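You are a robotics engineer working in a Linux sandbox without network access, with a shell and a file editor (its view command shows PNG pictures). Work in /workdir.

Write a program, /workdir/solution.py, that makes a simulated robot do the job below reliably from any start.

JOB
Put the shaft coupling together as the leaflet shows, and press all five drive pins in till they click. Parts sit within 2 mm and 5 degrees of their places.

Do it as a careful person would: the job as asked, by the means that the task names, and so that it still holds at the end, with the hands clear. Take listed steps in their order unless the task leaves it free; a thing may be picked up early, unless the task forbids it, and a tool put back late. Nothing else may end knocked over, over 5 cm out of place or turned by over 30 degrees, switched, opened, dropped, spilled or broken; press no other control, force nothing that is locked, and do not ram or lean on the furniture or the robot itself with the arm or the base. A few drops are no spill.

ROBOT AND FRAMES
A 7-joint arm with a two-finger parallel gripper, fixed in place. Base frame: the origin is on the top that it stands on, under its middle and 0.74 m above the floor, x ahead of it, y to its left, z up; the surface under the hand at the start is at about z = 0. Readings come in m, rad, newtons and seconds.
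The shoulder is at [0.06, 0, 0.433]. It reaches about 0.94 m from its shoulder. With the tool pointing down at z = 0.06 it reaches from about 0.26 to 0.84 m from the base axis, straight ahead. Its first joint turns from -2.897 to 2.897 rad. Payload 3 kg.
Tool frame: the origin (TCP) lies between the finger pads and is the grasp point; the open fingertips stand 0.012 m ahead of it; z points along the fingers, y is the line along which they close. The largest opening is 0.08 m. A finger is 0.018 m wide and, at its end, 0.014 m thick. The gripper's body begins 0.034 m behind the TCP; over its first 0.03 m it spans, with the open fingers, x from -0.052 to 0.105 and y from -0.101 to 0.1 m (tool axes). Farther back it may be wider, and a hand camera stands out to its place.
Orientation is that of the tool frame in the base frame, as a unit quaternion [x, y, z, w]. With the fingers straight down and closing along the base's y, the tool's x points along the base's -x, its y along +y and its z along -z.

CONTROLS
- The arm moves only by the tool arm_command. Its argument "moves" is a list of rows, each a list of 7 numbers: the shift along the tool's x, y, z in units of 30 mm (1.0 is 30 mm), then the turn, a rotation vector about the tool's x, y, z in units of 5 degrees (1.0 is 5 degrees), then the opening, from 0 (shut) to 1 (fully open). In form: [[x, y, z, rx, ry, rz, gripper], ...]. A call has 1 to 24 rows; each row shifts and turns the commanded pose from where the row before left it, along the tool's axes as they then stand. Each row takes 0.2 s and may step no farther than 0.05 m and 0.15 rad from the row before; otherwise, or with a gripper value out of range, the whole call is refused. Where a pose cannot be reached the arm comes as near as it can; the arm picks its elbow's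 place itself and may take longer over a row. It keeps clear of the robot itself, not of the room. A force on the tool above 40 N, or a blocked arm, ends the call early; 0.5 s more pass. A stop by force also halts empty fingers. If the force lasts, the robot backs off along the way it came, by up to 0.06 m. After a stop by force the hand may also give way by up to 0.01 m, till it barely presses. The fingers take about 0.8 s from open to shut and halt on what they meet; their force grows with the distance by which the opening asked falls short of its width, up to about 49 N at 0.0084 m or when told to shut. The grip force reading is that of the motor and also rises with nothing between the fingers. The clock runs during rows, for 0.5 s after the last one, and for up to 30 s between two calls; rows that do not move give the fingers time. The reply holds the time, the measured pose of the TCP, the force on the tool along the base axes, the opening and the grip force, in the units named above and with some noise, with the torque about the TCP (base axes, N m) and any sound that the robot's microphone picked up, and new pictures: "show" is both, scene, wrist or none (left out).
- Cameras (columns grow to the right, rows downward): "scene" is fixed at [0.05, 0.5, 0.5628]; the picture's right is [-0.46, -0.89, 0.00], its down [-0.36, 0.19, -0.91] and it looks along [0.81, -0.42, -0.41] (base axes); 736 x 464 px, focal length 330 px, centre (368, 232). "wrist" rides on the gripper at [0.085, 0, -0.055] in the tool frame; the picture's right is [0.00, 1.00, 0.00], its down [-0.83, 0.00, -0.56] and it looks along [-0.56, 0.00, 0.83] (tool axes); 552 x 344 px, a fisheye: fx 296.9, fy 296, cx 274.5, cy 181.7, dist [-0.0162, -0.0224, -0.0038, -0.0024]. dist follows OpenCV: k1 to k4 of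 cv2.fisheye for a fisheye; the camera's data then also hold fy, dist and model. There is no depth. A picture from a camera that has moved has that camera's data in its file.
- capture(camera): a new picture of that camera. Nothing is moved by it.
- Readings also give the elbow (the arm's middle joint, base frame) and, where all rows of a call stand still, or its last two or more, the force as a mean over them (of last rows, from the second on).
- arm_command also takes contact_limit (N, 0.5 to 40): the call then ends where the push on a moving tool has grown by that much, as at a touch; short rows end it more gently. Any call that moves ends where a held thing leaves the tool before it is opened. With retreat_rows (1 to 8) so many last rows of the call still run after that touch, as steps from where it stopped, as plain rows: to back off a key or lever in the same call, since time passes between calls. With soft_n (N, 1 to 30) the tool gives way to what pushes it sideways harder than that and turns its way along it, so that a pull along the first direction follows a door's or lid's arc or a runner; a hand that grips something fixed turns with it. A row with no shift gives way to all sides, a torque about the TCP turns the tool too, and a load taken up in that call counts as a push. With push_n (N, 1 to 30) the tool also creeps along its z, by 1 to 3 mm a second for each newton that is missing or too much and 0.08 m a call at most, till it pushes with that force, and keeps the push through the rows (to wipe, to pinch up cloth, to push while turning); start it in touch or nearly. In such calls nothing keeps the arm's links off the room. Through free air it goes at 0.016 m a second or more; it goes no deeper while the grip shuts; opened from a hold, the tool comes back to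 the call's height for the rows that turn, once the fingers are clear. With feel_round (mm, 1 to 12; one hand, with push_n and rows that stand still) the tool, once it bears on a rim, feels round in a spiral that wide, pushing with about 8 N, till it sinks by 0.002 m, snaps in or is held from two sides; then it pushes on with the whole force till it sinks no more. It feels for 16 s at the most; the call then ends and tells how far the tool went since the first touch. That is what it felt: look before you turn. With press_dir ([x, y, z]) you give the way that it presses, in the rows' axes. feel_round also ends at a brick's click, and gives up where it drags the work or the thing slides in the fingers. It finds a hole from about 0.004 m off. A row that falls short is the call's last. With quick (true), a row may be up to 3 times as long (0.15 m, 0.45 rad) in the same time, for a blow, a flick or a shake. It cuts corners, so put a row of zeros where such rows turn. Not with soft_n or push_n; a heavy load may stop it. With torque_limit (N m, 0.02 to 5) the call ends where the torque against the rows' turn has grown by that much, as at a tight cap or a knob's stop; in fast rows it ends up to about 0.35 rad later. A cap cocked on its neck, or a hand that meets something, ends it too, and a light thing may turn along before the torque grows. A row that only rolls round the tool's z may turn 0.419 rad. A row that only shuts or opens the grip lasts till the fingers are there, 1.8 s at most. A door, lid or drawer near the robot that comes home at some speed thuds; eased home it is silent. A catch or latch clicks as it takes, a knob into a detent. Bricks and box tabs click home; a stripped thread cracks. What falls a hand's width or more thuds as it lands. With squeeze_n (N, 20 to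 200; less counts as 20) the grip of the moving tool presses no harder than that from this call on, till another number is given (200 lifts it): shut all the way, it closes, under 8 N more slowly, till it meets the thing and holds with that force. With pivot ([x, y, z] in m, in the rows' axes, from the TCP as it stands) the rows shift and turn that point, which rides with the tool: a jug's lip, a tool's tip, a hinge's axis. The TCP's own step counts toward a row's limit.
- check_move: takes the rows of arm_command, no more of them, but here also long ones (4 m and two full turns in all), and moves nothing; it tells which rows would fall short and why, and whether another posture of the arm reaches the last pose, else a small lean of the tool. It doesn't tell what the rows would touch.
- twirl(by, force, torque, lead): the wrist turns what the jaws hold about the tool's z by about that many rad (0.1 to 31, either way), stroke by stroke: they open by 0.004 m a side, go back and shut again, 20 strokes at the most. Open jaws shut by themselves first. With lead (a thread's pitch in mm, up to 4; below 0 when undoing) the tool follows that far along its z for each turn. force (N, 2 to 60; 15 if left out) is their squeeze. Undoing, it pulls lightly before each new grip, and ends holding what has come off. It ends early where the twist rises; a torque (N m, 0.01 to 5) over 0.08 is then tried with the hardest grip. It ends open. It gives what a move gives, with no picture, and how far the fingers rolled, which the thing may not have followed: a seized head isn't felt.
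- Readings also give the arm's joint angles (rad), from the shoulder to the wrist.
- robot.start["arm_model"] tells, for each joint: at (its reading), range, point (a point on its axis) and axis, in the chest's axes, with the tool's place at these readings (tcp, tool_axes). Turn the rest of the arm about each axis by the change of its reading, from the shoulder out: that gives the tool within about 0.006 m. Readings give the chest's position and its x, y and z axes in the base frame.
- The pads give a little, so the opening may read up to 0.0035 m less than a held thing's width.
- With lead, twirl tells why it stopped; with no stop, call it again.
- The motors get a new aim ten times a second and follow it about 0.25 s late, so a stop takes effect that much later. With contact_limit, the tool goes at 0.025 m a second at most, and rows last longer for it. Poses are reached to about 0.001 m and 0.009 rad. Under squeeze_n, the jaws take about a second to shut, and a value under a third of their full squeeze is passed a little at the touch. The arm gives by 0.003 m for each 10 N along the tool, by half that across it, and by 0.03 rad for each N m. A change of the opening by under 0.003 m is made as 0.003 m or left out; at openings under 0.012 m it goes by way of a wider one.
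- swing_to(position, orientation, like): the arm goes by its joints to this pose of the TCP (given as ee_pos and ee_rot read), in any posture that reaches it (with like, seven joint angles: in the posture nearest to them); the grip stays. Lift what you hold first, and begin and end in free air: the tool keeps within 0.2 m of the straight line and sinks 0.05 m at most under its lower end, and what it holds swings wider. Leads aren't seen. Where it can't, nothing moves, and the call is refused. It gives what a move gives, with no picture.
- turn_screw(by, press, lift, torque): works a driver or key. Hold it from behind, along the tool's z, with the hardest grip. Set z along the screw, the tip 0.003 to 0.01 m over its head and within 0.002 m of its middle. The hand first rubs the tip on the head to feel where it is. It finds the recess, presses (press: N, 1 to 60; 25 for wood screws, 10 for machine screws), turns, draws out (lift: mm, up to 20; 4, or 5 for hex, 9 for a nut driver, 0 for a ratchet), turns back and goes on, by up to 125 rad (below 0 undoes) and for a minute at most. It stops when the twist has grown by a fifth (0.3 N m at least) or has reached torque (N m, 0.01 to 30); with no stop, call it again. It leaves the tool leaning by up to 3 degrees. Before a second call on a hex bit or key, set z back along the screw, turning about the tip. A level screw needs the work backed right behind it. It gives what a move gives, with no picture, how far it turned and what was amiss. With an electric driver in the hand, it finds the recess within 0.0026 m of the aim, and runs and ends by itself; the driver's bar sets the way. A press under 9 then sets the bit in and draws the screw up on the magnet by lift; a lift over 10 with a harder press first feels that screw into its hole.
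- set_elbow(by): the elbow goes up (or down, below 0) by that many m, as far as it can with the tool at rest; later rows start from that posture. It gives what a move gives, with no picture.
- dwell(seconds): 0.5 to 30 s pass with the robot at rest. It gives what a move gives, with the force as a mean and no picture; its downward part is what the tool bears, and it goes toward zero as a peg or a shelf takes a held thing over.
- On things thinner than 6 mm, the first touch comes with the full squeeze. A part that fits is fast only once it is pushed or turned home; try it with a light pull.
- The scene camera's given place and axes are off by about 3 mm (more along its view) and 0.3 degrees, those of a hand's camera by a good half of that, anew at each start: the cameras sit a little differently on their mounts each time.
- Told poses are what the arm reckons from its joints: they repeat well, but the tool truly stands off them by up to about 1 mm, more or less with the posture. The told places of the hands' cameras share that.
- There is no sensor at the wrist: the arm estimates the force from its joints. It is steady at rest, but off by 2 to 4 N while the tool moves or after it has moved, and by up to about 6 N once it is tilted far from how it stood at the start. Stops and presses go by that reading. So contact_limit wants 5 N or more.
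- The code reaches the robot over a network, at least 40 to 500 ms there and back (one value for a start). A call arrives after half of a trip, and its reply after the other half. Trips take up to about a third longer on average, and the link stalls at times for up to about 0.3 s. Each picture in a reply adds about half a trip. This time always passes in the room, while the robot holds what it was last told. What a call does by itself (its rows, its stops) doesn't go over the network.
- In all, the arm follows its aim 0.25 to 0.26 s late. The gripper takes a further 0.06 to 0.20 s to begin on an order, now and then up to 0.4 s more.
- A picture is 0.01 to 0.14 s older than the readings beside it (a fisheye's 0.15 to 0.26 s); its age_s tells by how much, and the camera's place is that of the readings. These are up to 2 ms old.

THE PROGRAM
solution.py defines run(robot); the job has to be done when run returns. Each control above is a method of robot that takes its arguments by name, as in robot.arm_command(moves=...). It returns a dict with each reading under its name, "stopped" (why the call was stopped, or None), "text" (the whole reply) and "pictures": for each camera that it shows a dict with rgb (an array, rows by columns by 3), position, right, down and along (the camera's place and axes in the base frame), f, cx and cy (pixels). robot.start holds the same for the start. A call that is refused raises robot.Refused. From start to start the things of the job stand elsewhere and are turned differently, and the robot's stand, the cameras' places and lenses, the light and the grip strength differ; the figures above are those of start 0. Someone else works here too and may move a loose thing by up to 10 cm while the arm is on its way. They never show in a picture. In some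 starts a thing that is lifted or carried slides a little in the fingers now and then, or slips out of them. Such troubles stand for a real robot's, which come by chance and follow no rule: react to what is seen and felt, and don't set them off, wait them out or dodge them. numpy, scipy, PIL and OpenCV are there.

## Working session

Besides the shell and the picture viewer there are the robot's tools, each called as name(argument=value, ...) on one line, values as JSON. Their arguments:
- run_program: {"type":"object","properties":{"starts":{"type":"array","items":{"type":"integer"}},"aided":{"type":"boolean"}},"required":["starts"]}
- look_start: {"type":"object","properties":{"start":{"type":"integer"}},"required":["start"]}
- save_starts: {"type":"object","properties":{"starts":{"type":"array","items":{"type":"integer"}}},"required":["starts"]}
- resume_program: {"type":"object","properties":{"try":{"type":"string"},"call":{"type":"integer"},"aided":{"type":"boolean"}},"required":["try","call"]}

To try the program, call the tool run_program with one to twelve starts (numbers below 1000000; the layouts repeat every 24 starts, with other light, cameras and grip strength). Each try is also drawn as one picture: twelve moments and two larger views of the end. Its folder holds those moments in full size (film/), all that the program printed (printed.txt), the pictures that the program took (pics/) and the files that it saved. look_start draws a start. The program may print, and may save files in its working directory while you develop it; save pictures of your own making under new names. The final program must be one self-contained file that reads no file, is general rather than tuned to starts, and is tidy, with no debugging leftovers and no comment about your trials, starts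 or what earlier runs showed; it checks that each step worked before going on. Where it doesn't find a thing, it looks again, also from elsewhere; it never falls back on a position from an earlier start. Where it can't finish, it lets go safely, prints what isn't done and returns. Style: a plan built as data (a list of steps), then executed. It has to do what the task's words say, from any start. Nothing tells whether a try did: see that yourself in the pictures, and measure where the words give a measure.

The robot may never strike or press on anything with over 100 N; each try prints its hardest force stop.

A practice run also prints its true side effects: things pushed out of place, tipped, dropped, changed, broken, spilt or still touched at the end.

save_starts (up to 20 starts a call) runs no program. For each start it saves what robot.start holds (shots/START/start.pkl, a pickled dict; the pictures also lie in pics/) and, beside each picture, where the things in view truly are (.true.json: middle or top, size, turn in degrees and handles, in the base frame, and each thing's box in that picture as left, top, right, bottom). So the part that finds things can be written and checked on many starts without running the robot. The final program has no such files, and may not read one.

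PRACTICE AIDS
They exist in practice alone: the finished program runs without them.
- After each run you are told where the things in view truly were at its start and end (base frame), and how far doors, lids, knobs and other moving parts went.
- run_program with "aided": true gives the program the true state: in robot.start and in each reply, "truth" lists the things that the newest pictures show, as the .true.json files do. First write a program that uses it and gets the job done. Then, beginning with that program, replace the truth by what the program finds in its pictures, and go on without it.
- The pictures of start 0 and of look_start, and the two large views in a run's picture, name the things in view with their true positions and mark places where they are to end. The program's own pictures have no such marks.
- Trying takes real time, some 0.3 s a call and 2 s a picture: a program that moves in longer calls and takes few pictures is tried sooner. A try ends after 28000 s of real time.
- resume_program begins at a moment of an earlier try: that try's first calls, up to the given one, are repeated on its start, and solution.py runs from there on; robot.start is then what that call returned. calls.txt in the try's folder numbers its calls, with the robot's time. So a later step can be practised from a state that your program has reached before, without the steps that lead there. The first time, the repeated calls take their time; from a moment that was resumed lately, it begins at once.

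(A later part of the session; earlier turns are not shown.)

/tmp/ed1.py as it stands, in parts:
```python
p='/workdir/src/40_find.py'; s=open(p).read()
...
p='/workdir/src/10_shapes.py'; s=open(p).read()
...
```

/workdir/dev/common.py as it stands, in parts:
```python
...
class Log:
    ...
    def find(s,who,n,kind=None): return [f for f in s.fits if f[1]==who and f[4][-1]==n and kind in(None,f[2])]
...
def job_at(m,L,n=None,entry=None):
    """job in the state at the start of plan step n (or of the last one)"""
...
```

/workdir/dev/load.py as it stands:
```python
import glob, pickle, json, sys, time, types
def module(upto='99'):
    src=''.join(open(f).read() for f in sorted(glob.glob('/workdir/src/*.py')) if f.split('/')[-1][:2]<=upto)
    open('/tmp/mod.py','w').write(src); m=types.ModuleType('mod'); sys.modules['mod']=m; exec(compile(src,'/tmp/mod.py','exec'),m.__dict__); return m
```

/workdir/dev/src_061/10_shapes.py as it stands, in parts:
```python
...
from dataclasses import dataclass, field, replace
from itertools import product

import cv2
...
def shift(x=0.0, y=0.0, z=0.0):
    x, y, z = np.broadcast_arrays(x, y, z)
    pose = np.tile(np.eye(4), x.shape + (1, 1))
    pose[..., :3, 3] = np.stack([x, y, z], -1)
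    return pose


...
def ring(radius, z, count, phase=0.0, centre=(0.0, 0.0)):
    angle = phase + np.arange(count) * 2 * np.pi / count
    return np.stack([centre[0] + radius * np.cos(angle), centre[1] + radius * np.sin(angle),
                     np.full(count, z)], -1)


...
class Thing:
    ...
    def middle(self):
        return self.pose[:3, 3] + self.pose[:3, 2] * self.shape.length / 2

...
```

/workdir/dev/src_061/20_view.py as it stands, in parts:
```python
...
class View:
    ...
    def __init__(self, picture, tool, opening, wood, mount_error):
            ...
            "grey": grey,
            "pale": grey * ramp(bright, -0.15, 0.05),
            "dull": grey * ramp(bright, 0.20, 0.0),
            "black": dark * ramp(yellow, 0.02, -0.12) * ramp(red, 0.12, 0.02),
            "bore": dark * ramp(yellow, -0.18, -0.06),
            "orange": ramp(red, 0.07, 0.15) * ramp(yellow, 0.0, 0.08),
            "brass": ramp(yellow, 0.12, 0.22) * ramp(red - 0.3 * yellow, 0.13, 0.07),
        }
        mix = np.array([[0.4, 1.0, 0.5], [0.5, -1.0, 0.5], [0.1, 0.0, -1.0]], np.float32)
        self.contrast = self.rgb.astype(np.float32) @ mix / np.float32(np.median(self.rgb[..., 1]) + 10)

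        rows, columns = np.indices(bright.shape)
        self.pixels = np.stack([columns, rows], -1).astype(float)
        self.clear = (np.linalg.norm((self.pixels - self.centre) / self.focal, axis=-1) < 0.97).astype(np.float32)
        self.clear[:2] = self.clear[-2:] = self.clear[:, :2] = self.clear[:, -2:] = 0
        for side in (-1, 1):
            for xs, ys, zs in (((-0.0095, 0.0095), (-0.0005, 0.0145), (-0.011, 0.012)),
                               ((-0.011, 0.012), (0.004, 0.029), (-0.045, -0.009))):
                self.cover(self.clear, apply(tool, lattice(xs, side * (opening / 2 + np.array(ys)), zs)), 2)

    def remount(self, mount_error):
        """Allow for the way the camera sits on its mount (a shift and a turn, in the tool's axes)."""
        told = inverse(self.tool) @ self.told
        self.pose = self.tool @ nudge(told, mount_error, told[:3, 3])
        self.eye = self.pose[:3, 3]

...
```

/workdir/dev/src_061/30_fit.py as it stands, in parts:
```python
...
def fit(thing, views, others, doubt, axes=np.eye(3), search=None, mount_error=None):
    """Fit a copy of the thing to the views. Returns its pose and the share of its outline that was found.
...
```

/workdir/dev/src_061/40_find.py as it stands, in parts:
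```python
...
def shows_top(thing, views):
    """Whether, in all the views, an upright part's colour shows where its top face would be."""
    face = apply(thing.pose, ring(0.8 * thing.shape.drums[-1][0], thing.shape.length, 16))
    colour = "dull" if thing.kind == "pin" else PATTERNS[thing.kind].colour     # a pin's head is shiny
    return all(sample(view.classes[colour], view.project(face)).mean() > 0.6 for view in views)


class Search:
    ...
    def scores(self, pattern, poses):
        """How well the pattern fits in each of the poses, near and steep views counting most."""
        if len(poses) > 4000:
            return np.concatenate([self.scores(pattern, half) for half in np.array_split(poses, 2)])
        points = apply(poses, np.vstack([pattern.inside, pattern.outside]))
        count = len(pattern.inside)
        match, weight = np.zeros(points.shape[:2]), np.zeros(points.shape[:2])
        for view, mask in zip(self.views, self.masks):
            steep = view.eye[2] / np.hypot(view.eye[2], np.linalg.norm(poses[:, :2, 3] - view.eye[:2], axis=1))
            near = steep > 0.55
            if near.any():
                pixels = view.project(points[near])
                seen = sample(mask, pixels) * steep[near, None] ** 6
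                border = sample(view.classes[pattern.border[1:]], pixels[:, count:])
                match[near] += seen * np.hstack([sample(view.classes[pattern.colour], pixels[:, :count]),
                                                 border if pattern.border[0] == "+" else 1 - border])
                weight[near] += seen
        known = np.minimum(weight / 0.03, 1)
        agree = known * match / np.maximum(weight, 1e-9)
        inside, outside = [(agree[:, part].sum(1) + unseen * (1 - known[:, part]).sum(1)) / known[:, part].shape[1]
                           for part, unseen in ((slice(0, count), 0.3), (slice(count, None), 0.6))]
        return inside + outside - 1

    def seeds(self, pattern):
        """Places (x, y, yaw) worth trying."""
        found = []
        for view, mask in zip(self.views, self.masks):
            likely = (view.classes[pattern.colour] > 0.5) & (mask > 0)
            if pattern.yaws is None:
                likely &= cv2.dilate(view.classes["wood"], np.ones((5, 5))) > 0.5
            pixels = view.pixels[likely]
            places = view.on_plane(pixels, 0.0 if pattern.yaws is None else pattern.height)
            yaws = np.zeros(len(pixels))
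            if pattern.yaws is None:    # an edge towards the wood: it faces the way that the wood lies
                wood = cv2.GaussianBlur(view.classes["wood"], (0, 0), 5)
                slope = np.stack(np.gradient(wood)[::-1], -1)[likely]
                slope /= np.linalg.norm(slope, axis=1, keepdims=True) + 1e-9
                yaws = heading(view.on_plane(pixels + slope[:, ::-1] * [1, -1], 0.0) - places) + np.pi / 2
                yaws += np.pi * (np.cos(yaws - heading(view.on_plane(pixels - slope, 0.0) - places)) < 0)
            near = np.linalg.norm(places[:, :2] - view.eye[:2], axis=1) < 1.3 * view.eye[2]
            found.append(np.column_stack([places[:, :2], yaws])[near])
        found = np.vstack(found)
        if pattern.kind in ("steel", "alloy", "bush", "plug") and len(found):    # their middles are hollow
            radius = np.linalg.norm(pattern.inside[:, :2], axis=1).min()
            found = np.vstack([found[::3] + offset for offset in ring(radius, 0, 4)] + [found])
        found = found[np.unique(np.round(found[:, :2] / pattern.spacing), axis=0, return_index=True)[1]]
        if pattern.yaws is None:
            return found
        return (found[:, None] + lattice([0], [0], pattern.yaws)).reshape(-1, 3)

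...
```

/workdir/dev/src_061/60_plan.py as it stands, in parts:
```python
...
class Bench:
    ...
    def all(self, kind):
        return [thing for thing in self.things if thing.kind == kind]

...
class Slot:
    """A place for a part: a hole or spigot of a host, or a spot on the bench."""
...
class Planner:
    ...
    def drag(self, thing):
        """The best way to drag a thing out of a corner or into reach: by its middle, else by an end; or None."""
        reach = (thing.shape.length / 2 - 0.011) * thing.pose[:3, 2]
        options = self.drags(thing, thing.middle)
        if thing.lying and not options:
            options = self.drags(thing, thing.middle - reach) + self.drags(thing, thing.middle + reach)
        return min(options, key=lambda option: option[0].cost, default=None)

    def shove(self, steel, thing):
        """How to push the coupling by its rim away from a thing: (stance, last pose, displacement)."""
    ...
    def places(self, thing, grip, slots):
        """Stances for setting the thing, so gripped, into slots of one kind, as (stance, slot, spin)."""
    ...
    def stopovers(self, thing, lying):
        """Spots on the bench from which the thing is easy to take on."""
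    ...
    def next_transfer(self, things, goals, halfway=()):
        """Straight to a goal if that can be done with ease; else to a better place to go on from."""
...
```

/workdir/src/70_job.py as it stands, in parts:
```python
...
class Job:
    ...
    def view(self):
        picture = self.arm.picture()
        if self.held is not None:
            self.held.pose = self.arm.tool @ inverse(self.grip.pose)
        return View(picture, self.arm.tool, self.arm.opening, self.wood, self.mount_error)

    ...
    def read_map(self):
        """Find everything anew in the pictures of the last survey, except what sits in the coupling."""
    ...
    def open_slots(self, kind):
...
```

```bash
cd /workdir/dev; export OMP_NUM_THREADS=1; cat > t_mem2.py <<'E'
from common import *
import tracemalloc,resource
rss=lambda: resource.getrusage(0).ru_maxrss//1024
m=module(); print('base',rss()); L=Log(m,'062_start230'); print('log',rss())
maps=[i for i,e in enumerate(L.L) if e[0]=='map']
j=job_at(m,L,9); j.wood=L.wood; j.mount_error=L.mount
high=[n for n,e in L.pics.items() if e[3][2,3]>.3]; print(high)
def shot(n):
    e=L.pics[n]; p=dict(e[2]); p['rgb']=cv2.imdecode(p['rgb'],1); return (p,e[3],e[4])
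j.shots=[shot(n) for n in high[-14:]]
j.bench.things=[t for t in j.bench.things if t.kind!='alloy']
tracemalloc.start()
def wrap(o,name):
    f=getattr(o,name)
    def g(*a,**k):
        tracemalloc.reset_peak(); c0=tracemalloc.get_traced_memory()[0]; t=time.time(); r=f(*a,**k); c,p=tracemalloc.get_traced_memory()
        print(f'{name:18} {getattr(a[1],"kind","") if len(a)>1 else "":8} kept {(c-c0)/1e6:5.0f} peak +{(p-c0)/1e6:4.0f} total {p/1e6:4.0f} rss {rss()} {time.time()-t:.1f}s'); return r
    setattr(o,name,g)
for o,n in ((m.Job,'overview'),(m,'bench_map'),(m.Search,'find'),(m,'find_fallen_half'),(m,'clutter'),(m.Planner,'next_transfer'),(m.Planner,'drag'),(m.Planner,'shove'),(m.Planner,'awkwardness'),(m.Planner,'stopovers')): wrap(o,n)
j.read_map(); print([(t.kind,t.middle.round(3).tolist()) for t in j.bench.things if not t.slot],len(j.bench.posts))
pins=j.bench.all('pin'); j.planner.drag(pins[0]); j.planner.shove(j.steel,pins[0]); j.planner.stopovers(pins[0],True)
j.planner.next_transfer(j.bench.all('alloy'),j.open_slots('alloy'))
E
python t_mem2.py
```

```text
base 103
log 123
[1, 2, 3, 4, 5, 6, 7, 30, 31, 32, 33, 34, 35, 36, 37, 38, 39, 40, 41, 49, 50, 51, 52, 53, 54, 55, 56, 57, 58, 59, 60, 61]
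overview                    kept   191 peak + 200 total  200 rss 357 0.3s
bench_map                   kept     1 peak +  21 total  213 rss 376 0.3s
find               leaflet  kept     0 peak +   9 total  202 rss 376 0.2s
find_fallen_half            kept     0 peak +  77 total  269 rss 427 2.6s
find               steel    kept     0 peak + 128 total  321 rss 487 1.4s
find               alloy    kept     0 peak +   0 total  192 rss 487 0.0s
find               block    kept     0 peak +  33 total  225 rss 487 3.1s
find               plug     kept     0 peak +   0 total  192 rss 487 0.0s
find               bush     kept     0 peak +   0 total  192 rss 487 0.0s
find               pin      kept     0 peak +  34 total  227 rss 487 1.4s
find               pin      kept     0 peak +   0 total  192 rss 487 0.0s
find               plug     kept     0 peak +   0 total  192 rss 487 0.0s
find               bush     kept     0 peak +   0 total  192 rss 487 0.0s
clutter                     kept     0 peak +  21 total  214 rss 487 0.2s
[('steel', [0.39, 0.176, 0.023]), ('alloy', [0.39, 0.175, 0.071]), ('block', [0.417, -0.19, 0.013]), ('pin', [0.289, -0.001, 0.008]), ('pin', [0.45, -0.043, 0.008]), ('pin', [0.43, -0.299, 0.008]), ('pin', [0.69, -0.005, 0.008]), ('pin', [0.566, 0.121, 0.008])] 29
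drag               pin      kept     0 peak +   3 total    4 rss 487 13.2sTraceback (most recent call last):
  File "/workdir/dev/t_mem2.py", line 21, in <module>
    pins=j.bench.all('pin'); j.planner.drag(pins[0]); j.planner.shove(j.steel,pins[0]); j.planner.stopovers(pins[0],True)
                                                      ~~~~~~~~~~~~~~~^^^^^^^^^^^^^^^^^
  File "/workdir/dev/t_mem2.py", line 16, in g
    tracemalloc.reset_peak(); c0=tracemalloc.get_traced_memory()[0]; t=time.time(); r=f(*a,**k); c,p=tracemalloc.get_traced_memory()
                                                                                      ~^^^^^^^^
  File "/tmp/mod.py", line 1342, in shove
    raise Setback(f"no way to push the coupling off the {thing.kind}")
mod.Setback: no way to push the coupling off the pin
```

```bash
cd /workdir; grep -v "measure_grip\|vias\|map \|TOUCH\|posture" runs/062_start228/trace.txt | cut -c1-190 | sed -n '/STEP 10/,$p' | head -36
```

```text
[702] STEP 10 set pin 1 into its hole
[702] PLAN w18 pin at [496.14 110.26   7.8 ] -> alloy0 cost 1.7 (1.1,0.1) tilts 45,-39 q [ 0.15  0.92 -0.02  1.68  0.25  1.31  0.15] [ 0.94  0.81 -0.01  1.54  0.36  1.4  -2.75] 0.8s
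[713]   fit_level pin v93 sup 0.97 d [ 1.1  -1.35  0.08] r [0.   0.   0.61]  
[713]   fit_level pin v93 sup 0.97 d [ 4.04 -0.59  0.07] r [ 0.    0.   -2.16]  
[713]   fit_level pin v93 sup 0.44 d [ 1.85 -1.54 -0.09] r [-0.    0.    0.31]  
[723]   pick True 0.0168
[734]   fit_level alloy v94 sup 0.97 d [ 0.06  0.52 -0.46] r [-0.   -0.    0.01]  
[738] FAULT pin from seat [-0.48  0.37 20.02] depth 0.01
[740] !! SETBACK in insert dropped on purpose
[818]   fit_level alloy v109 sup 0.88 d [ 0.19 -0.09  0.07] r [-0. -0. -0.]  
[818]   fit_level alloy v109 sup 0.89 d [ 0.01 -0.01  0.01] r [-0.   -0.   -0.71]  
[818]   fit_seated pin v109 sup 0.92 d [ 2.37 -0.53  4.89] r [0.93 6.24 0.  ]  
[818]   stock pin [0]
[818] PLAN w18 pin at [318.2  489.44  73.23] -> alloy0 cost 0.0 (0.0,0.0) tilts 0,0 q [ 1.09  0.44 -0.    2.2   0.    0.5  -2.24] [ 1.09  0.44 -0.    2.2   0.    0.5  -2.24] 0.2s
[828]   fit_seated pin v110 sup 0.75 d [ 0.8  -0.59 -0.07] r [2.41 1.78 0.01]  
[828]   fit_level steel v110 sup 0.95 d [-0.17  0.15 -0.  ] r [-0.  0. -0.]  
[840]   pick True 0.0168
[842]   fit_level alloy v111 sup 0.27 d [ 1.38  0.52 -0.27] r [-0.    0.   -0.66]  
[908]   fit_level alloy v120 sup 0.27 d [-7.96 -6.2   0.17] r [-0.  0. -0.]  
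[908]   fit_level alloy v120 sup 0.27 d [ 0.05 -0.2   0.15] r [-0.    0.   -1.15]  
[908] !! SETBACK in recover the alloy isn't where it was
[965]   fit_level alloy v129 sup 0.22 d [-3.16 -7.59 -0.12] r [-0. -0. -0.]  
[965]   fit_level alloy v129 sup 0.23 d [ 0.16  0.2  -0.04] r [-0.  -0.   1.5]  
[965] !! SETBACK in recover the alloy isn't where it was
[1040]   fit_level alloy v144 sup 0.26 d [-8.32 -5.79 -0.09] r [-0. -0.  0.]  
[1040]   fit_level alloy v144 sup 0.26 d [ 2.39  2.94 -0.47] r [-0.    0.   -2.73]  
[1040] !! SETBACK in recover the alloy isn't where it was
[1092]   fit_level alloy v153 sup 0.28 d [-7.86 -5.9   0.28] r [-0. -0.  0.]  
[1092]   fit_level alloy v153 sup 0.22 d [ 1.56 -7.67  0.43] r [ 0.   -0.    2.58]  
[1092] !! SETBACK in recover the alloy isn't where it was
[1145]   fit_level alloy v162 sup 0.25 d [-7.75 -0.65  0.21] r [0. 0. 0.]  
[1145]   fit_level alloy v162 sup 0.27 d [ 1.45 -0.55 -0.53] r [-0.    0.   -2.29]  
[1145] !! SETBACK in recover the alloy isn't where it was
[1225]   fit_level alloy v177 sup 0.26 d [-8.44 -5.77 -0.11] r [-0. -0.  0.]  
[1225]   fit_level alloy v177 sup 0.26 d [ 2.72  2.95 -0.39] r [ 0.   -0.    2.43]  
[1225] !! SETBACK in recover the alloy isn't where it was
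```

```bash
cd /workdir; grep -v "measure_grip\|vias\|map \|TOUCH\|posture\|fit_level pin" runs/062_start225/trace.txt | cut -c1-170 | sed -n '/STEP 10/,$p' | head -60
```

```text
[720] STEP 10 set pin 1 into its hole
[720] PLAN w43 pin at [747.77 267.53   7.8 ] -> bench cost 1.2 (0.6,0.0) tilts 0,0 q [ 0.37  1.13  0.    1.23  0.    0.78 -0.89] [ 0.09  0.79 -0.    1.94 -0.    0.41 -0.9
[729]   fit_level block v86 sup 1.00 d [0.21 0.85 0.01] r [-0.   0.  -0.2]  
[739]   pick True 0.0425
[752] PLAN w18 pin at [657.72  52.29   7.8 ] -> alloy3 cost 1.2 (0.4,0.2) tilts 45,-39 q [ 0.19  0.75  0.01  2.08 -2.13  0.58 -0.38] [ 0.29  0.53 -0.04  2.07  0.7   1.06 
[771]   pick True 0.0168
[780]   fit_level alloy v88 sup 0.95 d [-0.04 -0.05 -0.45] r [-0.   -0.    0.03]  
[789] FAULT pin from seat [ 0.2  -0.01  4.7 ] depth 0.01
[791] !! SETBACK in insert dropped on purpose
[884]   fit_level alloy v103 sup 0.89 d [-0.05 -0.11  0.31] r [ 0.  0. -0.]  
[884]   fit_level alloy v103 sup 0.89 d [-0.   -0.04  0.03] r [-0. -0. -0.]  
[884]   fit_seated pin v103 sup 0.78 d [ 0.1   0.38 -0.14] r [-1.46  0.2   0.01]  
[884]   stock pin [3]
[884] PLAN w18 pin at [495.57 233.9   73.6 ] -> alloy3 cost 0.0 (0.0,0.0) tilts 0,0 q [ 0.49  0.32  0.    2.41 -0.    0.41 -1.69] [ 0.49  0.32  0.    2.41 -0.    0.41 -1.
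[895]   fit_seated pin v104 sup 0.82 d [0.47 0.18 0.39] r [-0.01 -0.12  0.01]  
[895]   fit_level steel v104 sup 0.91 d [0.01 0.03 0.01] r [ 0.  0. -0.]  
[907]   pick True 0.017
[910]   fit_level alloy v105 sup 0.94 d [ 0.06  0.17 -0.33] r [ 0.   -0.   -0.03]  
[915] FAULT pin from seat [-0.14  0.03 19.81] depth 0.01
[917] !! SETBACK in insert dropped on purpose
[995]   fit_level alloy v119 sup 0.90 d [ 0.03 -0.23  0.11] r [ 0. -0.  0.]  
[995]   fit_level alloy v119 sup 0.90 d [ 0.   -0.    0.01] r [ 0.   -0.   -0.47]  
[995]   fit_seated pin v119 sup 0.85 d [2.46 1.12 5.23] r [-4.13 11.58  0.14]  
[995]   stock pin [3]
[995] PLAN w18 pin at [495.72 233.89  73.4 ] -> alloy3 cost 0.0 (0.0,0.0) tilts 0,0 q [ 0.49  0.32  0.    2.41 -0.    0.41 -1.7 ] [ 0.49  0.32  0.    2.41 -0.    0.41 -1.
[1004]   fit_seated pin v120 sup 0.16 d [ 0.03 -0.44 -1.37] r [0.38 1.66 0.02]  
[1004] !! SETBACK in pick the pin doesn't show in its place
[1057]   fit_level alloy v129 sup 0.94 d [-0.05 -0.15  0.17] r [-0. -0.  0.]  
[1057]   fit_level alloy v129 sup 0.94 d [0.   0.   0.01] r [-0.   -0.   -0.39]  
[1057]   fit_seated pin v129 sup 0.86 d [2.6  1.07 5.11] r [-4.18 10.89  0.1 ]  
[1057]   stock pin [3]
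[1057] PLAN w18 pin at [495.73 233.79  73.58] -> alloy3 cost 0.0 (0.0,0.0) tilts 0,0 q [ 0.49  0.32  0.    2.41 -0.    0.41 -1.7 ] [ 0.49  0.32  0.    2.41 -0.    0.41 -1
[1064]   fit_seated pin v130 sup 0.23 d [ 1.25  0.19 -2.08] r [ 1.59  0.83 -0.01]  
[1064] !! SETBACK in pick the pin doesn't show in its place
[1154]   fit_level alloy v145 sup 0.94 d [ 0.07 -0.09  0.12] r [-0. -0. -0.]  
[1154]   fit_level alloy v145 sup 0.94 d [-0.   -0.01  0.01] r [-0.   -0.   -0.52]  
[1154]   stock pin []
[1154]   ON TOP pin [0.5  0.23 0.08]
[1154]   ON TOP pin [0.5  0.23 0.08]
[1167]   ANY REST pin v146 sup 0.67 [497.95 245.89  64.89] [-0.05  0.89 -0.45]
[1167] DRAG pin at [497.95 245.89  64.89] cost 1.8 tilt 15 opening 0.052
[1200]   drawn to [532.55 224.75  61.95]
[1200] PLAN w18 pin at [532.55 224.75  61.95] -> bench cost 1.2 (0.2,0.1) tilts -0,-31 q [ 0.46  0.49 -0.01  2.16  0.09  0.62 -1.28] [-0.25  0.63 -0.02  2.18  0.29  0.9  
[1209]   ANY REST pin v147 sup 0.48 [531.69 221.99  64.16] [-0.64  0.56  0.53]
[1209] !! SETBACK in pick the pin isn't where it was
[1287]   fit_level alloy v161 sup 0.62 d [ 0.1  -0.54 -0.16] r [-0. -0.  0.]  
[1287]   fit_level alloy v161 sup 0.88 d [ 0.01 -0.05 -0.09] r [-0.   -0.    0.05]  
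[1287]   stock pin []
[1287]   ON TOP pin [0.54 0.23 0.07]
[1287]   ON TOP pin [0.54 0.23 0.07]
[1296]   ANY REST pin v162 sup 0.64 [532.25 233.33  64.95] [-0.72  0.57 -0.39]
[1378]   fit_level alloy v176 sup 0.89 d [-0.01 -0.16 -0.09] r [-0. -0. -0.]  
[1378]   fit_level alloy v176 sup 0.89 d [-0.    0.   -0.01] r [-0.   -0.   -0.09]  
[1378]   stock pin []
[1378] PLAN w12 pin at [487.33 131.29   7.8 ] -> bench cost 1.0 (0.6,0.0) tilts 0,0 q [ 0.29  0.56 -0.    2.51 -0.    0.07 -0.38] [-0.02  0.59 -0.    2.41 -0.    0.14 -0.
[1402]   pick True 0.0107
[1414] PLAN w18 pin at [540.    0.    7.8] -> alloy3 cost 0.5 (0.1,0.1) tilts 45,-39 q [ 0.13  0.98  0.01  1.57 -0.28  1.35 -0.21] [ 0.31  0.77 -0.01  1.61  0.32  1.39 -2
[1433]   pick True 0.0168
[1441]   fit_level alloy v179 sup 0.91 d [-0.19  0.13 -0.07] r [-0.   -0.    0.01]  
[1446] !! SETBACK in insert the arm was stopped: stopped in row 2: the force on the tool changed by as much as was asked; the commanded pose now lies on the row's line, a
```

```bash
cd /workdir; grep -n "\.pixels\|\.contrast\|\.brightness\|\.classes\|\.rgb" src/*.py | cut -c1-170
```

```text
src/20_view.py:37:        self.tool, self.rgb = tool, picture["rgb"]
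src/20_view.py:46:        red, yellow, bright = np.moveaxis(log_colour(self.rgb) - np.append(wood, 0), -1, 0)
src/20_view.py:50:        self.brightness = bright.astype(np.float32)
src/20_view.py:51:        self.classes = {
src/20_view.py:62:        self.contrast = self.rgb.astype(np.float32) @ mix / np.float32(np.median(self.rgb[..., 1]) + 10)
src/20_view.py:65:        self.pixels = np.stack([columns, rows], -1).astype(float)
src/20_view.py:66:        self.clear = (np.linalg.norm((self.pixels - self.centre) / self.focal, axis=-1) < 0.97).astype(np.float32)
src/30_fit.py:24:        self.pixels = view.project(self.points)
src/30_fit.py:25:        along = view.project(self.points + 1e-4 * tangents) - self.pixels
src/30_fit.py:29:        self.gain = np.stack([((view.project(self.points + 1e-5 * axis) - self.pixels) * across).sum(1) / 1e-5
src/30_fit.py:33:        line = self.pixels[:, None] + steps[:, None] * across[:, None]
src/30_fit.py:34:        profile = sum(sample(view.contrast, line + side * along[:, None]) for side in (-1.5, -0.5, 0.5, 1.5)) / 4
src/30_fit.py:117:        plain = np.median(sample(view.contrast, face), 0)
src/30_fit.py:118:        unlike = np.linalg.norm(sample(view.contrast, circle) - plain, axis=1)
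src/30_fit.py:129:    shades = np.mean([sample(view.brightness, view.project(notches)).mean(1) for view in views], 0)
src/40_find.py:95:    return all(sample(view.classes[colour], view.project(face)).mean() > 0.6 for view in views)
src/40_find.py:123:                border = sample(view.classes[pattern.border[1:]], pixels[:, count:])
src/40_find.py:124:                match[near] += seen * np.hstack([sample(view.classes[pattern.colour], pixels[:, :count]),
src/40_find.py:137:            likely = (view.classes[pattern.colour] > 0.5) & (mask > 0)
src/40_find.py:139:                likely &= cv2.dilate(view.classes["wood"], np.ones((5, 5))) > 0.5
src/40_find.py:140:            pixels = view.pixels[likely]
src/40_find.py:144:                wood = cv2.GaussianBlur(view.classes["wood"], (0, 0), 5)
src/40_find.py:199:            wood |= here & (sample(view.classes["wood"], pixels) > 0.5)
src/40_find.py:232:    evidence = [mask * (3 * view.classes[PATTERNS[kind].colour] - 2) for view, mask in zip(views, search.masks)]
```

```bash
cd /workdir; python - <<'E'
def edit(p,*pairs):
    s=open(p).read()
    for a,b in pairs:
        assert s.count(a)==1,(p,a)
        s=s.replace(a,b)
    open(p,'w').write(s)
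edit('src/10_shapes.py',('from itertools import product\n','from functools import cached_property\nfrom itertools import product\n'))
edit('src/20_view.py',
('''        mix = np.array([[0.4, 1.0, 0.5], [0.5, -1.0, 0.5], [0.1, 0.0, -1.0]], np.float32)
        self.contrast = self.rgb.astype(np.float32) @ mix / np.float32(np.median(self.rgb[..., 1]) + 10)

        rows, columns = np.indices(bright.shape)
        self.pixels = np.stack([columns, rows], -1).astype(float)
        self.clear = (np.linalg.norm((self.pixels - self.centre) / self.focal, axis=-1) < 0.97).astype(np.float32)
''','''
        pixels = np.stack(np.indices(bright.shape)[::-1], -1)
        self.clear = (np.linalg.norm((pixels - self.centre) / self.focal, axis=-1) < 0.97).astype(np.float32)
'''),
('''    def remount(self, mount_error):''','''    @cached_property
    def contrast(self):
        """The picture in colour channels that bring out the parts' edges."""
        mix = np.array([[0.4, 1.0, 0.5], [0.5, -1.0, 0.5], [0.1, 0.0, -1.0]], np.float32)
        return self.rgb.astype(np.float32) @ mix / np.float32(np.median(self.rgb[..., 1]) + 10)

    def remount(self, mount_error):'''))
edit('src/40_find.py',
('if len(poses) > 4000:','if len(poses) > 1500:'),
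('''        """Places (x, y, yaw) worth trying."""
        found = []
''','''        """Places (x, y, yaw) worth trying."""
        def thinned(places):
            return places[np.unique(np.round(places[:, :2] / pattern.spacing), axis=0, return_index=True)[1]]

        found, around = [], []
        hollow = pattern.kind in ("steel", "alloy", "bush", "plug")     # the colour shows around their middles
        offsets = ring(np.linalg.norm(pattern.inside[:, :2], axis=1).min(), 0, 4) if hollow else []
'''),
('pixels = view.pixels[likely]','pixels = np.argwhere(likely)[:, ::-1]'),
('''            found.append(np.column_stack([places[:, :2], yaws])[near])
        found = np.vstack(found)
        if pattern.kind in ("steel", "alloy", "bush", "plug") and len(found):    # their middles are hollow
            radius = np.linalg.norm(pattern.inside[:, :2], axis=1).min()
            found = np.vstack([found[::3] + offset for offset in ring(radius, 0, 4)] + [found])
        found = found[np.unique(np.round(found[:, :2] / pattern.spacing), axis=0, return_index=True)[1]]
''','''            places = np.column_stack([places[:, :2], yaws])[near]
            found.append(thinned(places))
            around += [thinned(places[::3] + offset) for offset in offsets]
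        found = thinned(np.vstack(around + found))
'''))
E
cd dev; export OMP_NUM_THREADS=1; sed -i 's/; j.planner.shove(j.steel,pins\[0\])//; s/j.planner.drag(pins\[0\]); //' t_mem2.py; python t_mem2.py; cat t_find.py | head -30
```

```text
base 103
log 123
[1, 2, 3, 4, 5, 6, 7, 30, 31, 32, 33, 34, 35, 36, 37, 38, 39, 40, 41, 49, 50, 51, 52, 53, 54, 55, 56, 57, 58, 59, 60, 61]
overview                    kept   117 peak + 125 total  125 rss 258 0.3s
bench_map                   kept     1 peak +  21 total  138 rss 277 0.3s
find               leaflet  kept     0 peak +   9 total  127 rss 277 0.3s
find_fallen_half            kept     0 peak +  14 total  132 rss 277 2.3s
find               steel    kept     0 peak +  32 total  150 rss 284 1.0s
find               alloy    kept     0 peak +   0 total  118 rss 284 0.0s
find               block    kept     0 peak +  31 total  149 rss 292 3.1s
find               plug     kept     0 peak +   0 total  118 rss 292 0.0s
find               bush     kept     0 peak +   0 total  118 rss 292 0.0s
find               pin      kept     0 peak +  19 total  137 rss 292 1.4s
find               pin      kept     0 peak +   0 total  118 rss 292 0.0s
find               plug     kept     0 peak +   0 total  118 rss 292 0.0s
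find               bush     kept     0 peak +   0 total  118 rss 292 0.0s
clutter                     kept     0 peak +  21 total  139 rss 292 0.2s
[('steel', [0.39, 0.176, 0.023]), ('alloy', [0.389, 0.175, 0.072]), ('block', [0.417, -0.19, 0.013]), ('pin', [0.289, -0.001, 0.008]), ('pin', [0.45, -0.043, 0.008]), ('pin', [0.43, -0.299, 0.008]), ('pin', [0.69, -0.005, 0.008]), ('pin', [0.566, 0.121, 0.008])] 29
stopovers          pin      kept     0 peak +   2 total    3 rss 292 0.2s
next_transfer               kept     0 peak +   5 total    6 rss 292 0.7s
import sys; sys.path.insert(0,'/workdir/dev')
from load import *
globals().update(module('40').__dict__)
np.set_printoptions(precision=2,suppress=True,linewidth=200)
for s in range(24,25):
    st=pickle.load(open(f'shots/{s%24}/start.pkl','rb'))
def mount(st):
    T=shift(*st['ee_pos']); T[:3,:3]=Rotation.from_quat(st['ee_rot']).as_matrix(); p=st['pictures']['wrist']
    C=shift(*p['position']); C[:3,:3]=np.array([p['right'],p['down'],p['along']]).T; return inverse(T)@C
NAMES={'leaflet':'shaft','steel':'steel','alloy':'alloy','block':'pin b','plug':'centr','bush':'buffe','pin':'drive'}
ims=[]
for s in map(int,sys.argv[1:]):
    L=pickle.load(open(f'runs/008_start{s}/log.pkl','rb')); M=mount(L[0][1]); P=[r['pictures']['wrist'] for n,r in L[1:]]
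    T=[t for n,r in L for t in r['truth']]; t0=time.time()
    w=wood_colour(P); V=[]
    for p in P:
        C=shift(*p['position']); C[:3,:3]=np.array([p['right'],p['down'],p['along']]).T
        V.append(View(p,C@inverse(M),0.08,w,np.zeros(6)))
    S=Search(V); inland=bench_map(S); out=f'{s} mount {M[:3,3]*1000} '; F=[]
    for k,n in [('leaflet',1),('steel',1),('alloy',1),('block',1),('plug',1),('bush',5),('pin',5)]:
        t1=time.time(); f=S.find(PATTERNS[k],n+1,lambda p: map_lookup(inland,p)>0.01); o=[]
        for sc,pose in f:
            mid=apply(pose,[[.0965,0,0]])[0] if k=='leaflet' else Thing(k,pose).middle
            e=min([np.linalg.norm(mid[:2]-t['centre'][:2]) for t in T if t['name'][:5]==NAMES[k]]+[9]); o.append(f'{sc:.2f}/{e*1000:.0f}'); F.append((k,pose))
        out+=f'| {k}{"" if len(f)==n else "!!!"} '+' '.join(o)
    cl=clutter(S,inland); print(out,len(cl),f'{time.time()-t0:.1f}s')
    im=np.zeros(FLOOR_GRID.shape,np.uint8); im[inland>0]=60; wood,seen=S.seen_as_wood(FLOOR_GRID); im[wood,1]=120
    px=lambda p:tuple(np.round((p[1::-1]+MAP_REACH)/CELL).astype(int).tolist())
    for k,pose in F:
        for p in apply(pose,LEAFLET_SKIN if k=='leaflet' else SHAPES[k].skin()): cv2.circle(im,px(p),0,(255,255,255))
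```

```bash
cd /workdir/dev; export OMP_NUM_THREADS=1; cat > t_stock2.py <<'E'
from common import *
import re
m=module(); n=0
for d in sorted(glob.glob('/workdir/runs/06[02]*/trace.txt')):
    run=d.split('/')[-2]; lines=open(d).read().split('\n'); ev=[]
    for i,l in enumerate(lines):
        if '  stock pin' in l:
            k=i-1
            while 'fit_seated' in lines[k]: k-=1
            last=re.search(r'fit_level alloy v(\d+)',lines[k])
            if last: ev.append((int(last[1]),l))
    if not ev: continue
    try: L=Log(m,run)
    except Exception: continue
    for last,l in ev:
        f=L.find('fit_level',last,'alloy')[-1]; alloy=m.Thing('alloy',f[9]); mot=f[9]@np.linalg.inv(L.find('fit_level',last,'alloy')[0][3])
        others=[m.Thing(k,mot@p) for k,p,h in f[5] if np.hypot(*(p-f[3])[:2,3])<.06 and (k!='pin' or abs(p[2,3]-.0305)<.003)]
        j=job_at(m,L,3); j.bench.things=others+[alloy]; vs=[L.view(last-1),L.view(last)]; out=[]
        for h,(x,y) in enumerate(m.BOLT_CIRCLE):
            t=m.Thing('pin',alloy.pose@m.shift(x,y,m.PIN_LOOSE),m.Slot(m.shift(x,y,m.PIN_LOOSE),alloy,h))
            if any(o.kind=='pin' and np.hypot(*(o.pose-t.pose)[:2,3])<.01 for o in others): continue
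            pose,sup=m.fit(t,vs,j.bench.things,[.001,.001,.003,4*m.DEG,4*m.DEG,0],search=[.002,.002,.008,0,0,0])
            pre,post=m.shows_top(t,vs),m.shows_top(m.Thing('pin',pose),vs)
            if sup>.45 or pre or post: out.append(f'h{h} sup {sup:.2f} pre {pre:d} post {post:d} up {(pose-t.pose)[2,3]*1000:.1f} tilt {np.degrees(np.arccos(pose[2,2])):.0f}')
        print(run,last,l[-6:],'|',' ; '.join(out))
E
python t_stock2.py
```

```text
060_start212 86 in [2] | h2 sup 0.92 pre 1 post 1 up 5.3 tilt 10
060_start212 102 in [2] | h2 sup 0.81 pre 1 post 1 up 0.4 tilt 3
060_start212 124 in [3] | h3 sup 0.90 pre 1 post 1 up 0.4 tilt 2
060_start214 85 pin [] | 
060_start214 99 pin [] | 
060_start214 116 pin [] | 
060_start214 132 in [0] | h0 sup 0.90 pre 1 post 1 up -0.4 tilt 1
060_start214 152 pin [] | 
060_start214 174 pin [] | 
060_start215 94 in [3] | h3 sup 0.85 pre 1 post 1 up -0.0 tilt 3
060_start215 125 pin [] | 
060_start215 142 in [2] | h2 sup 0.79 pre 1 post 1 up -0.2 tilt 1
060_start218 117 pin [] | 
060_start218 133 in [2] | h2 sup 0.81 pre 1 post 1 up -0.2 tilt 1
060_start218 149 in [2] | h2 sup 0.78 pre 1 post 1 up -0.2 tilt 2
060_start219 121 in [3] | h3 sup 0.88 pre 1 post 1 up 0.0 tilt 3
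060_start219 146 pin [] | 
060_start221 93 pin [] | 
060_start221 110 pin [] | 
060_start221 126 in [0] | h0 sup 0.84 pre 1 post 1 up -0.1 tilt 0
060_start222 90 pin [] | 
060_start222 120 in [0] | h0 sup 0.76 pre 1 post 1 up 0.3 tilt 1
062_start207 124 in [4] | h4 sup 0.77 pre 1 post 1 up -0.3 tilt 2
062_start207 140 pin [] | 
062_start213 64 pin [] | 
062_start213 81 in [4] | h4 sup 0.82 pre 1 post 1 up -1.6 tilt 3
062_start213 94 pin [] | h4 sup 0.85 pre 1 post 1 up -1.6 tilt 3
062_start213 138 pin [] | 
062_start216 127 in [2] | h2 sup 0.80 pre 1 post 1 up -0.2 tilt 1
062_start216 143 pin [] | 
062_start216 166 pin [] | 
062_start216 180 pin [] | 
062_start217 91 in [2] | h2 sup 0.87 pre 1 post 1 up -0.1 tilt 2
062_start224 137 in [3] | h3 sup 0.87 pre 1 post 1 up -1.0 tilt 2
062_start224 153 in [3] | h3 sup 0.86 pre 1 post 1 up -0.2 tilt 2
062_start225 103 in [3] | h3 sup 0.78 pre 1 post 1 up -0.1 tilt 1
062_start225 119 in [3] | h3 sup 0.85 pre 1 post 1 up 5.7 tilt 12
062_start225 129 in [3] | h3 sup 0.86 pre 1 post 1 up 5.6 tilt 12
062_start225 145 pin [] | h3 sup 0.86 pre 0 post 1 up 5.8 tilt 12
062_start225 161 pin [] | h3 sup 0.81 pre 0 post 1 up -5.2 tilt 0
062_start225 176 pin [] | h3 sup 0.79 pre 0 post 1 up -5.1 tilt 0
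062_start225 194 pin [] | h3 sup 0.81 pre 0 post 1 up -5.1 tilt 1
062_start225 218 pin [] | h3 sup 0.82 pre 0 post 1 up -5.1 tilt 0
062_start225 233 pin [] | h3 sup 0.81 pre 0 post 1 up -5.3 tilt 1
062_start225 251 pin [] | h3 sup 0.82 pre 0 post 1 up -5.3 tilt 0
062_start226 145 in [4] | h4 sup 0.87 pre 1 post 1 up 0.2 tilt 2
062_start226 162 in [4] | h4 sup 0.87 pre 1 post 1 up 0.4 tilt 2
062_start226 187 pin [] | 
062_start228 109 in [0] | h0 sup 0.92 pre 1 post 1 up 5.0 tilt 6
```

```bash
cd /workdir; grep -v "measure_grip\|vias\|map \|TOUCH\|posture\|fit_level pin" runs/062_start213/trace.txt | cut -c1-160 | sed -n '/STEP 9/,/STEP 12/p' | head -70
```

```text
[297] STEP 9 put the alloy half on, keyway over keyway
[303]   fit_level alloy v30 sup 0.62 d [ 1.5   1.62 -0.65] r [ 0. -0. -0.]  
[303]   fit_level alloy v30 sup 0.89 d [ 0.    0.02 -0.1 ] r [ 0.   -0.   -0.19]  
[303] PLAN w46 alloy at [282.83 -76.85  18.35] -> steel0 cost 1.4 (0.0,0.1) tilts 45,45 q [-0.4   0.53 -0.02  2.52  0.16  0.88  0.01] [ 0.37  0.8   0.02  1.65 -
[309]   fit_level alloy v31 sup 0.88 d [ 2.78 -2.39 -0.56] r [ 0.   -0.    0.14]  
[309]   fit_level alloy v31 sup 0.88 d [ 0.45 -0.28  0.01] r [ 0.   -0.    0.14]  
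[319]   pick True 0.0456
[329]   fit_level steel v33 sup 1.00 d [0.17 0.41 0.03] r [ 0.   -0.   -0.41]  
[334] FAULT alloy from seat [-0.24 -0.5  25.61] depth 0.018
[336] !! SETBACK in insert dropped on purpose
[387]   fit_seated alloy v42 sup 0.93 d [-0.36  0.13 -0.11] r [ 0.01  0.14 -0.52]  
[387]   stock alloy [0]
[393]   fit_level alloy v43 sup 0.93 d [-0.42  0.27 -0.26] r [-0.  0. -0.]  
[393]   fit_level alloy v43 sup 0.94 d [ 0.03  0.01 -0.09] r [-0.    0.    0.48]  
[393] PLAN w46 alloy at [594.58  94.84  68.81] -> steel0 cost 0.0 (0.0,0.0) tilts 0,0 q [ 0.17  0.47  0.    2.23 -0.    0.44 -1.83] [ 0.17  0.47  0.    2.23 -0.
[397]   fit_seated alloy v44 sup 0.91 d [-0.11  0.12  0.19] r [ 0.13  0.1  -0.08]  
[397]   fit_level steel v44 sup 0.00 d [0. 0. 0.] r [0. 0. 0.]  
[408]   pick True 0.0456
[416]   fit_level steel v46 sup 0.99 d [-0.34 -0.52  0.11] r [ 0.   -0.   -0.64]  
[427]   insert True way 17.8 off [ 0.08 -0.12 -0.2 ] F [-1.2, -0.5, -0.5]
[433]   fit_seated alloy v47 sup 0.89 d [ 0.18 -0.16 -0.37] r [ 0.08  0.07 -0.06]  
[433] STEP 10 set pin 1 into its hole
[433] PLAN w18 pin at [481.84 424.66   7.8 ] -> alloy4 cost 1.3 (0.1,0.3) tilts 45,-39 q [ 0.98  1.28 -0.    0.98 -0.43  1.56 -0.48] [-0.    0.38 -0.04  2.37  1
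[452]   pick True 0.0168
[459]   fit_level alloy v49 sup 0.98 d [ 0.11 -0.65 -0.61] r [-0.    0.   -0.08]  
[463] FAULT pin from seat [ 0.23  0.21 35.38] depth 0.01
[465] !! SETBACK in insert dropped on purpose
[563]   fit_level alloy v64 sup 0.84 d [-0.05  0.22  0.64] r [-0.  0.  0.]  
[563]   fit_level alloy v64 sup 0.85 d [-0.01 -0.04  0.06] r [-0.    0.   -0.94]  
[563]   stock pin []
[563]   ON TOP pin [0.57 0.06 0.08]
[563]   ON TOP pin [0.57 0.06 0.08]
[574]   ANY REST pin v65 sup 0.84 [571.53  70.05  65.57] [-0.42 -0.66  0.62]
[574] DRAG pin at [571.53  70.05  65.57] cost 1.9 tilt 15 opening 0.035
[608]   drawn to [537.4   41.52  66.67]
[608] PLAN w18 pin at [537.4   41.52  66.67] -> alloy3 cost 0.7 (0.4,0.1) tilts 45,-6 q [-0.11  0.41 -0.03  2.47  1.73  0.72  0.38] [ 0.24  0.33 -0.03  2.45 -0.
[613]   ANY REST pin v66 sup 0.71 [545.11  43.37  65.89] [-0.72 -0.29  0.63]
[613]   fit_level steel v66 sup 0.13 d [-2.86 -0.75 -0.01] r [ 0. -0.  0.]  
[613]   pick False 0.0276
[613] PLAN w18 pin at [545.11  43.37  65.89] -> alloy3 cost 1.9 (1.5,0.1) tilts 45,-6 q [ 0.12  0.36 -0.09  2.55  2.64  0.58  0.2 ] [ 0.23  0.33 -0.02  2.45 -0.
[619]   ANY REST pin v67 sup 0.60 [544.38  42.58  66.65] [-0.71 -0.29  0.65]
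[619] !! SETBACK in pick the pin isn't where it was
[698]   fit_level alloy v81 sup 0.66 d [-0.78  0.2  -0.42] r [-0.  0. -0.]  
[698]   fit_level alloy v81 sup 0.89 d [ 0.01 -0.01 -0.16] r [-0.    0.   -0.64]  
[698]   fit_seated pin v81 sup 0.82 d [ 0.08 -1.1  -1.61] r [-1.48  2.14 -0.03]  
[698]   stock pin [4]
[698] PLAN w18 pin at [532.35  38.73  73.19] -> alloy4 cost 0.0 (0.0,0.0) tilts 0,0 q [ 0.08  0.28  0.    2.48 -0.    0.38 -0.67] [ 0.08  0.28  0.    2.48 -0.  
[711]   fit_seated pin v82 sup 0.82 d [ 0.4  -0.8  -0.86] r [0.54 0.16 0.01]  
[711]   fit_level steel v82 sup 0.98 d [0.63 0.08 0.  ] r [ 0. -0. -0.]  
[724]   pick True 0.0168
[726]   fit_level alloy v83 sup 0.95 d [-0.24  0.08 -0.28] r [ 0.   0.  -0.1]  
[736]   insert True way 10.0 off [-0.91  0.51 -0.47] F [-0.7, -0.9, 0.0]
[742]   fit_seated pin v84 sup 0.77 d [-0.15 -0.15 -0.55] r [-0.12 -0.48 -0.  ]  
[742] STEP 11 press pin 1 till it clicks
[746]   fit_level alloy v85 sup 0.93 d [0.33 0.55 0.06] r [-0.    0.   -0.81]  
[959]     arm_command STOP stopped in row 3: the force on the tool passed its limit at 40 N (the readings are from after the stop) [] F [-1.4, 0.4, 7.4] at [535
[962]   push False
[1010]   fit_level alloy v94 sup 0.75 d [0.34 0.29 0.51] r [-0.  0.  0.]  
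[1010]   fit_level alloy v94 sup 0.93 d [ 0.02 -0.04 -0.03] r [-0.    0.   -0.36]  
[1010]   stock pin []
[1019]   fit_level alloy v95 sup 0.89 d [ 0.55  0.23 -0.19] r [-0.    0.    0.19]  
[1214]     arm_command STOP stopped in row 2: the force on the tool passed its limit at 40 N (the readings are from after the stop) [] F [0.0, 0.2, 1.2] at [537
[1217]   push False
[1222]   fit_seated pin v96 sup 0.82 d [ 1.36 -3.1   0.04] r [1.39 0.77 0.01]  
[1222]   fit_level steel v96 sup 0.91 d [-0.34 -0.91  0.01] r [ 0. -0.  0.]  
[1234]   pick True 0.017
[1258]   fit_seated alloy v97 sup 0.93 d [ 0.02  0.67 -0.08] r [-0.16  0.15  6.97]  
[1258]   fit_level steel v97 sup 0.00 d [0. 0. 0.] r [0. 0. 0.]  
[1270]   pick True 0.0456
[1372]   fit_level steel v112 sup 0.85 d [0.03 0.24 0.03] r [-0. -0.  0.]  
```

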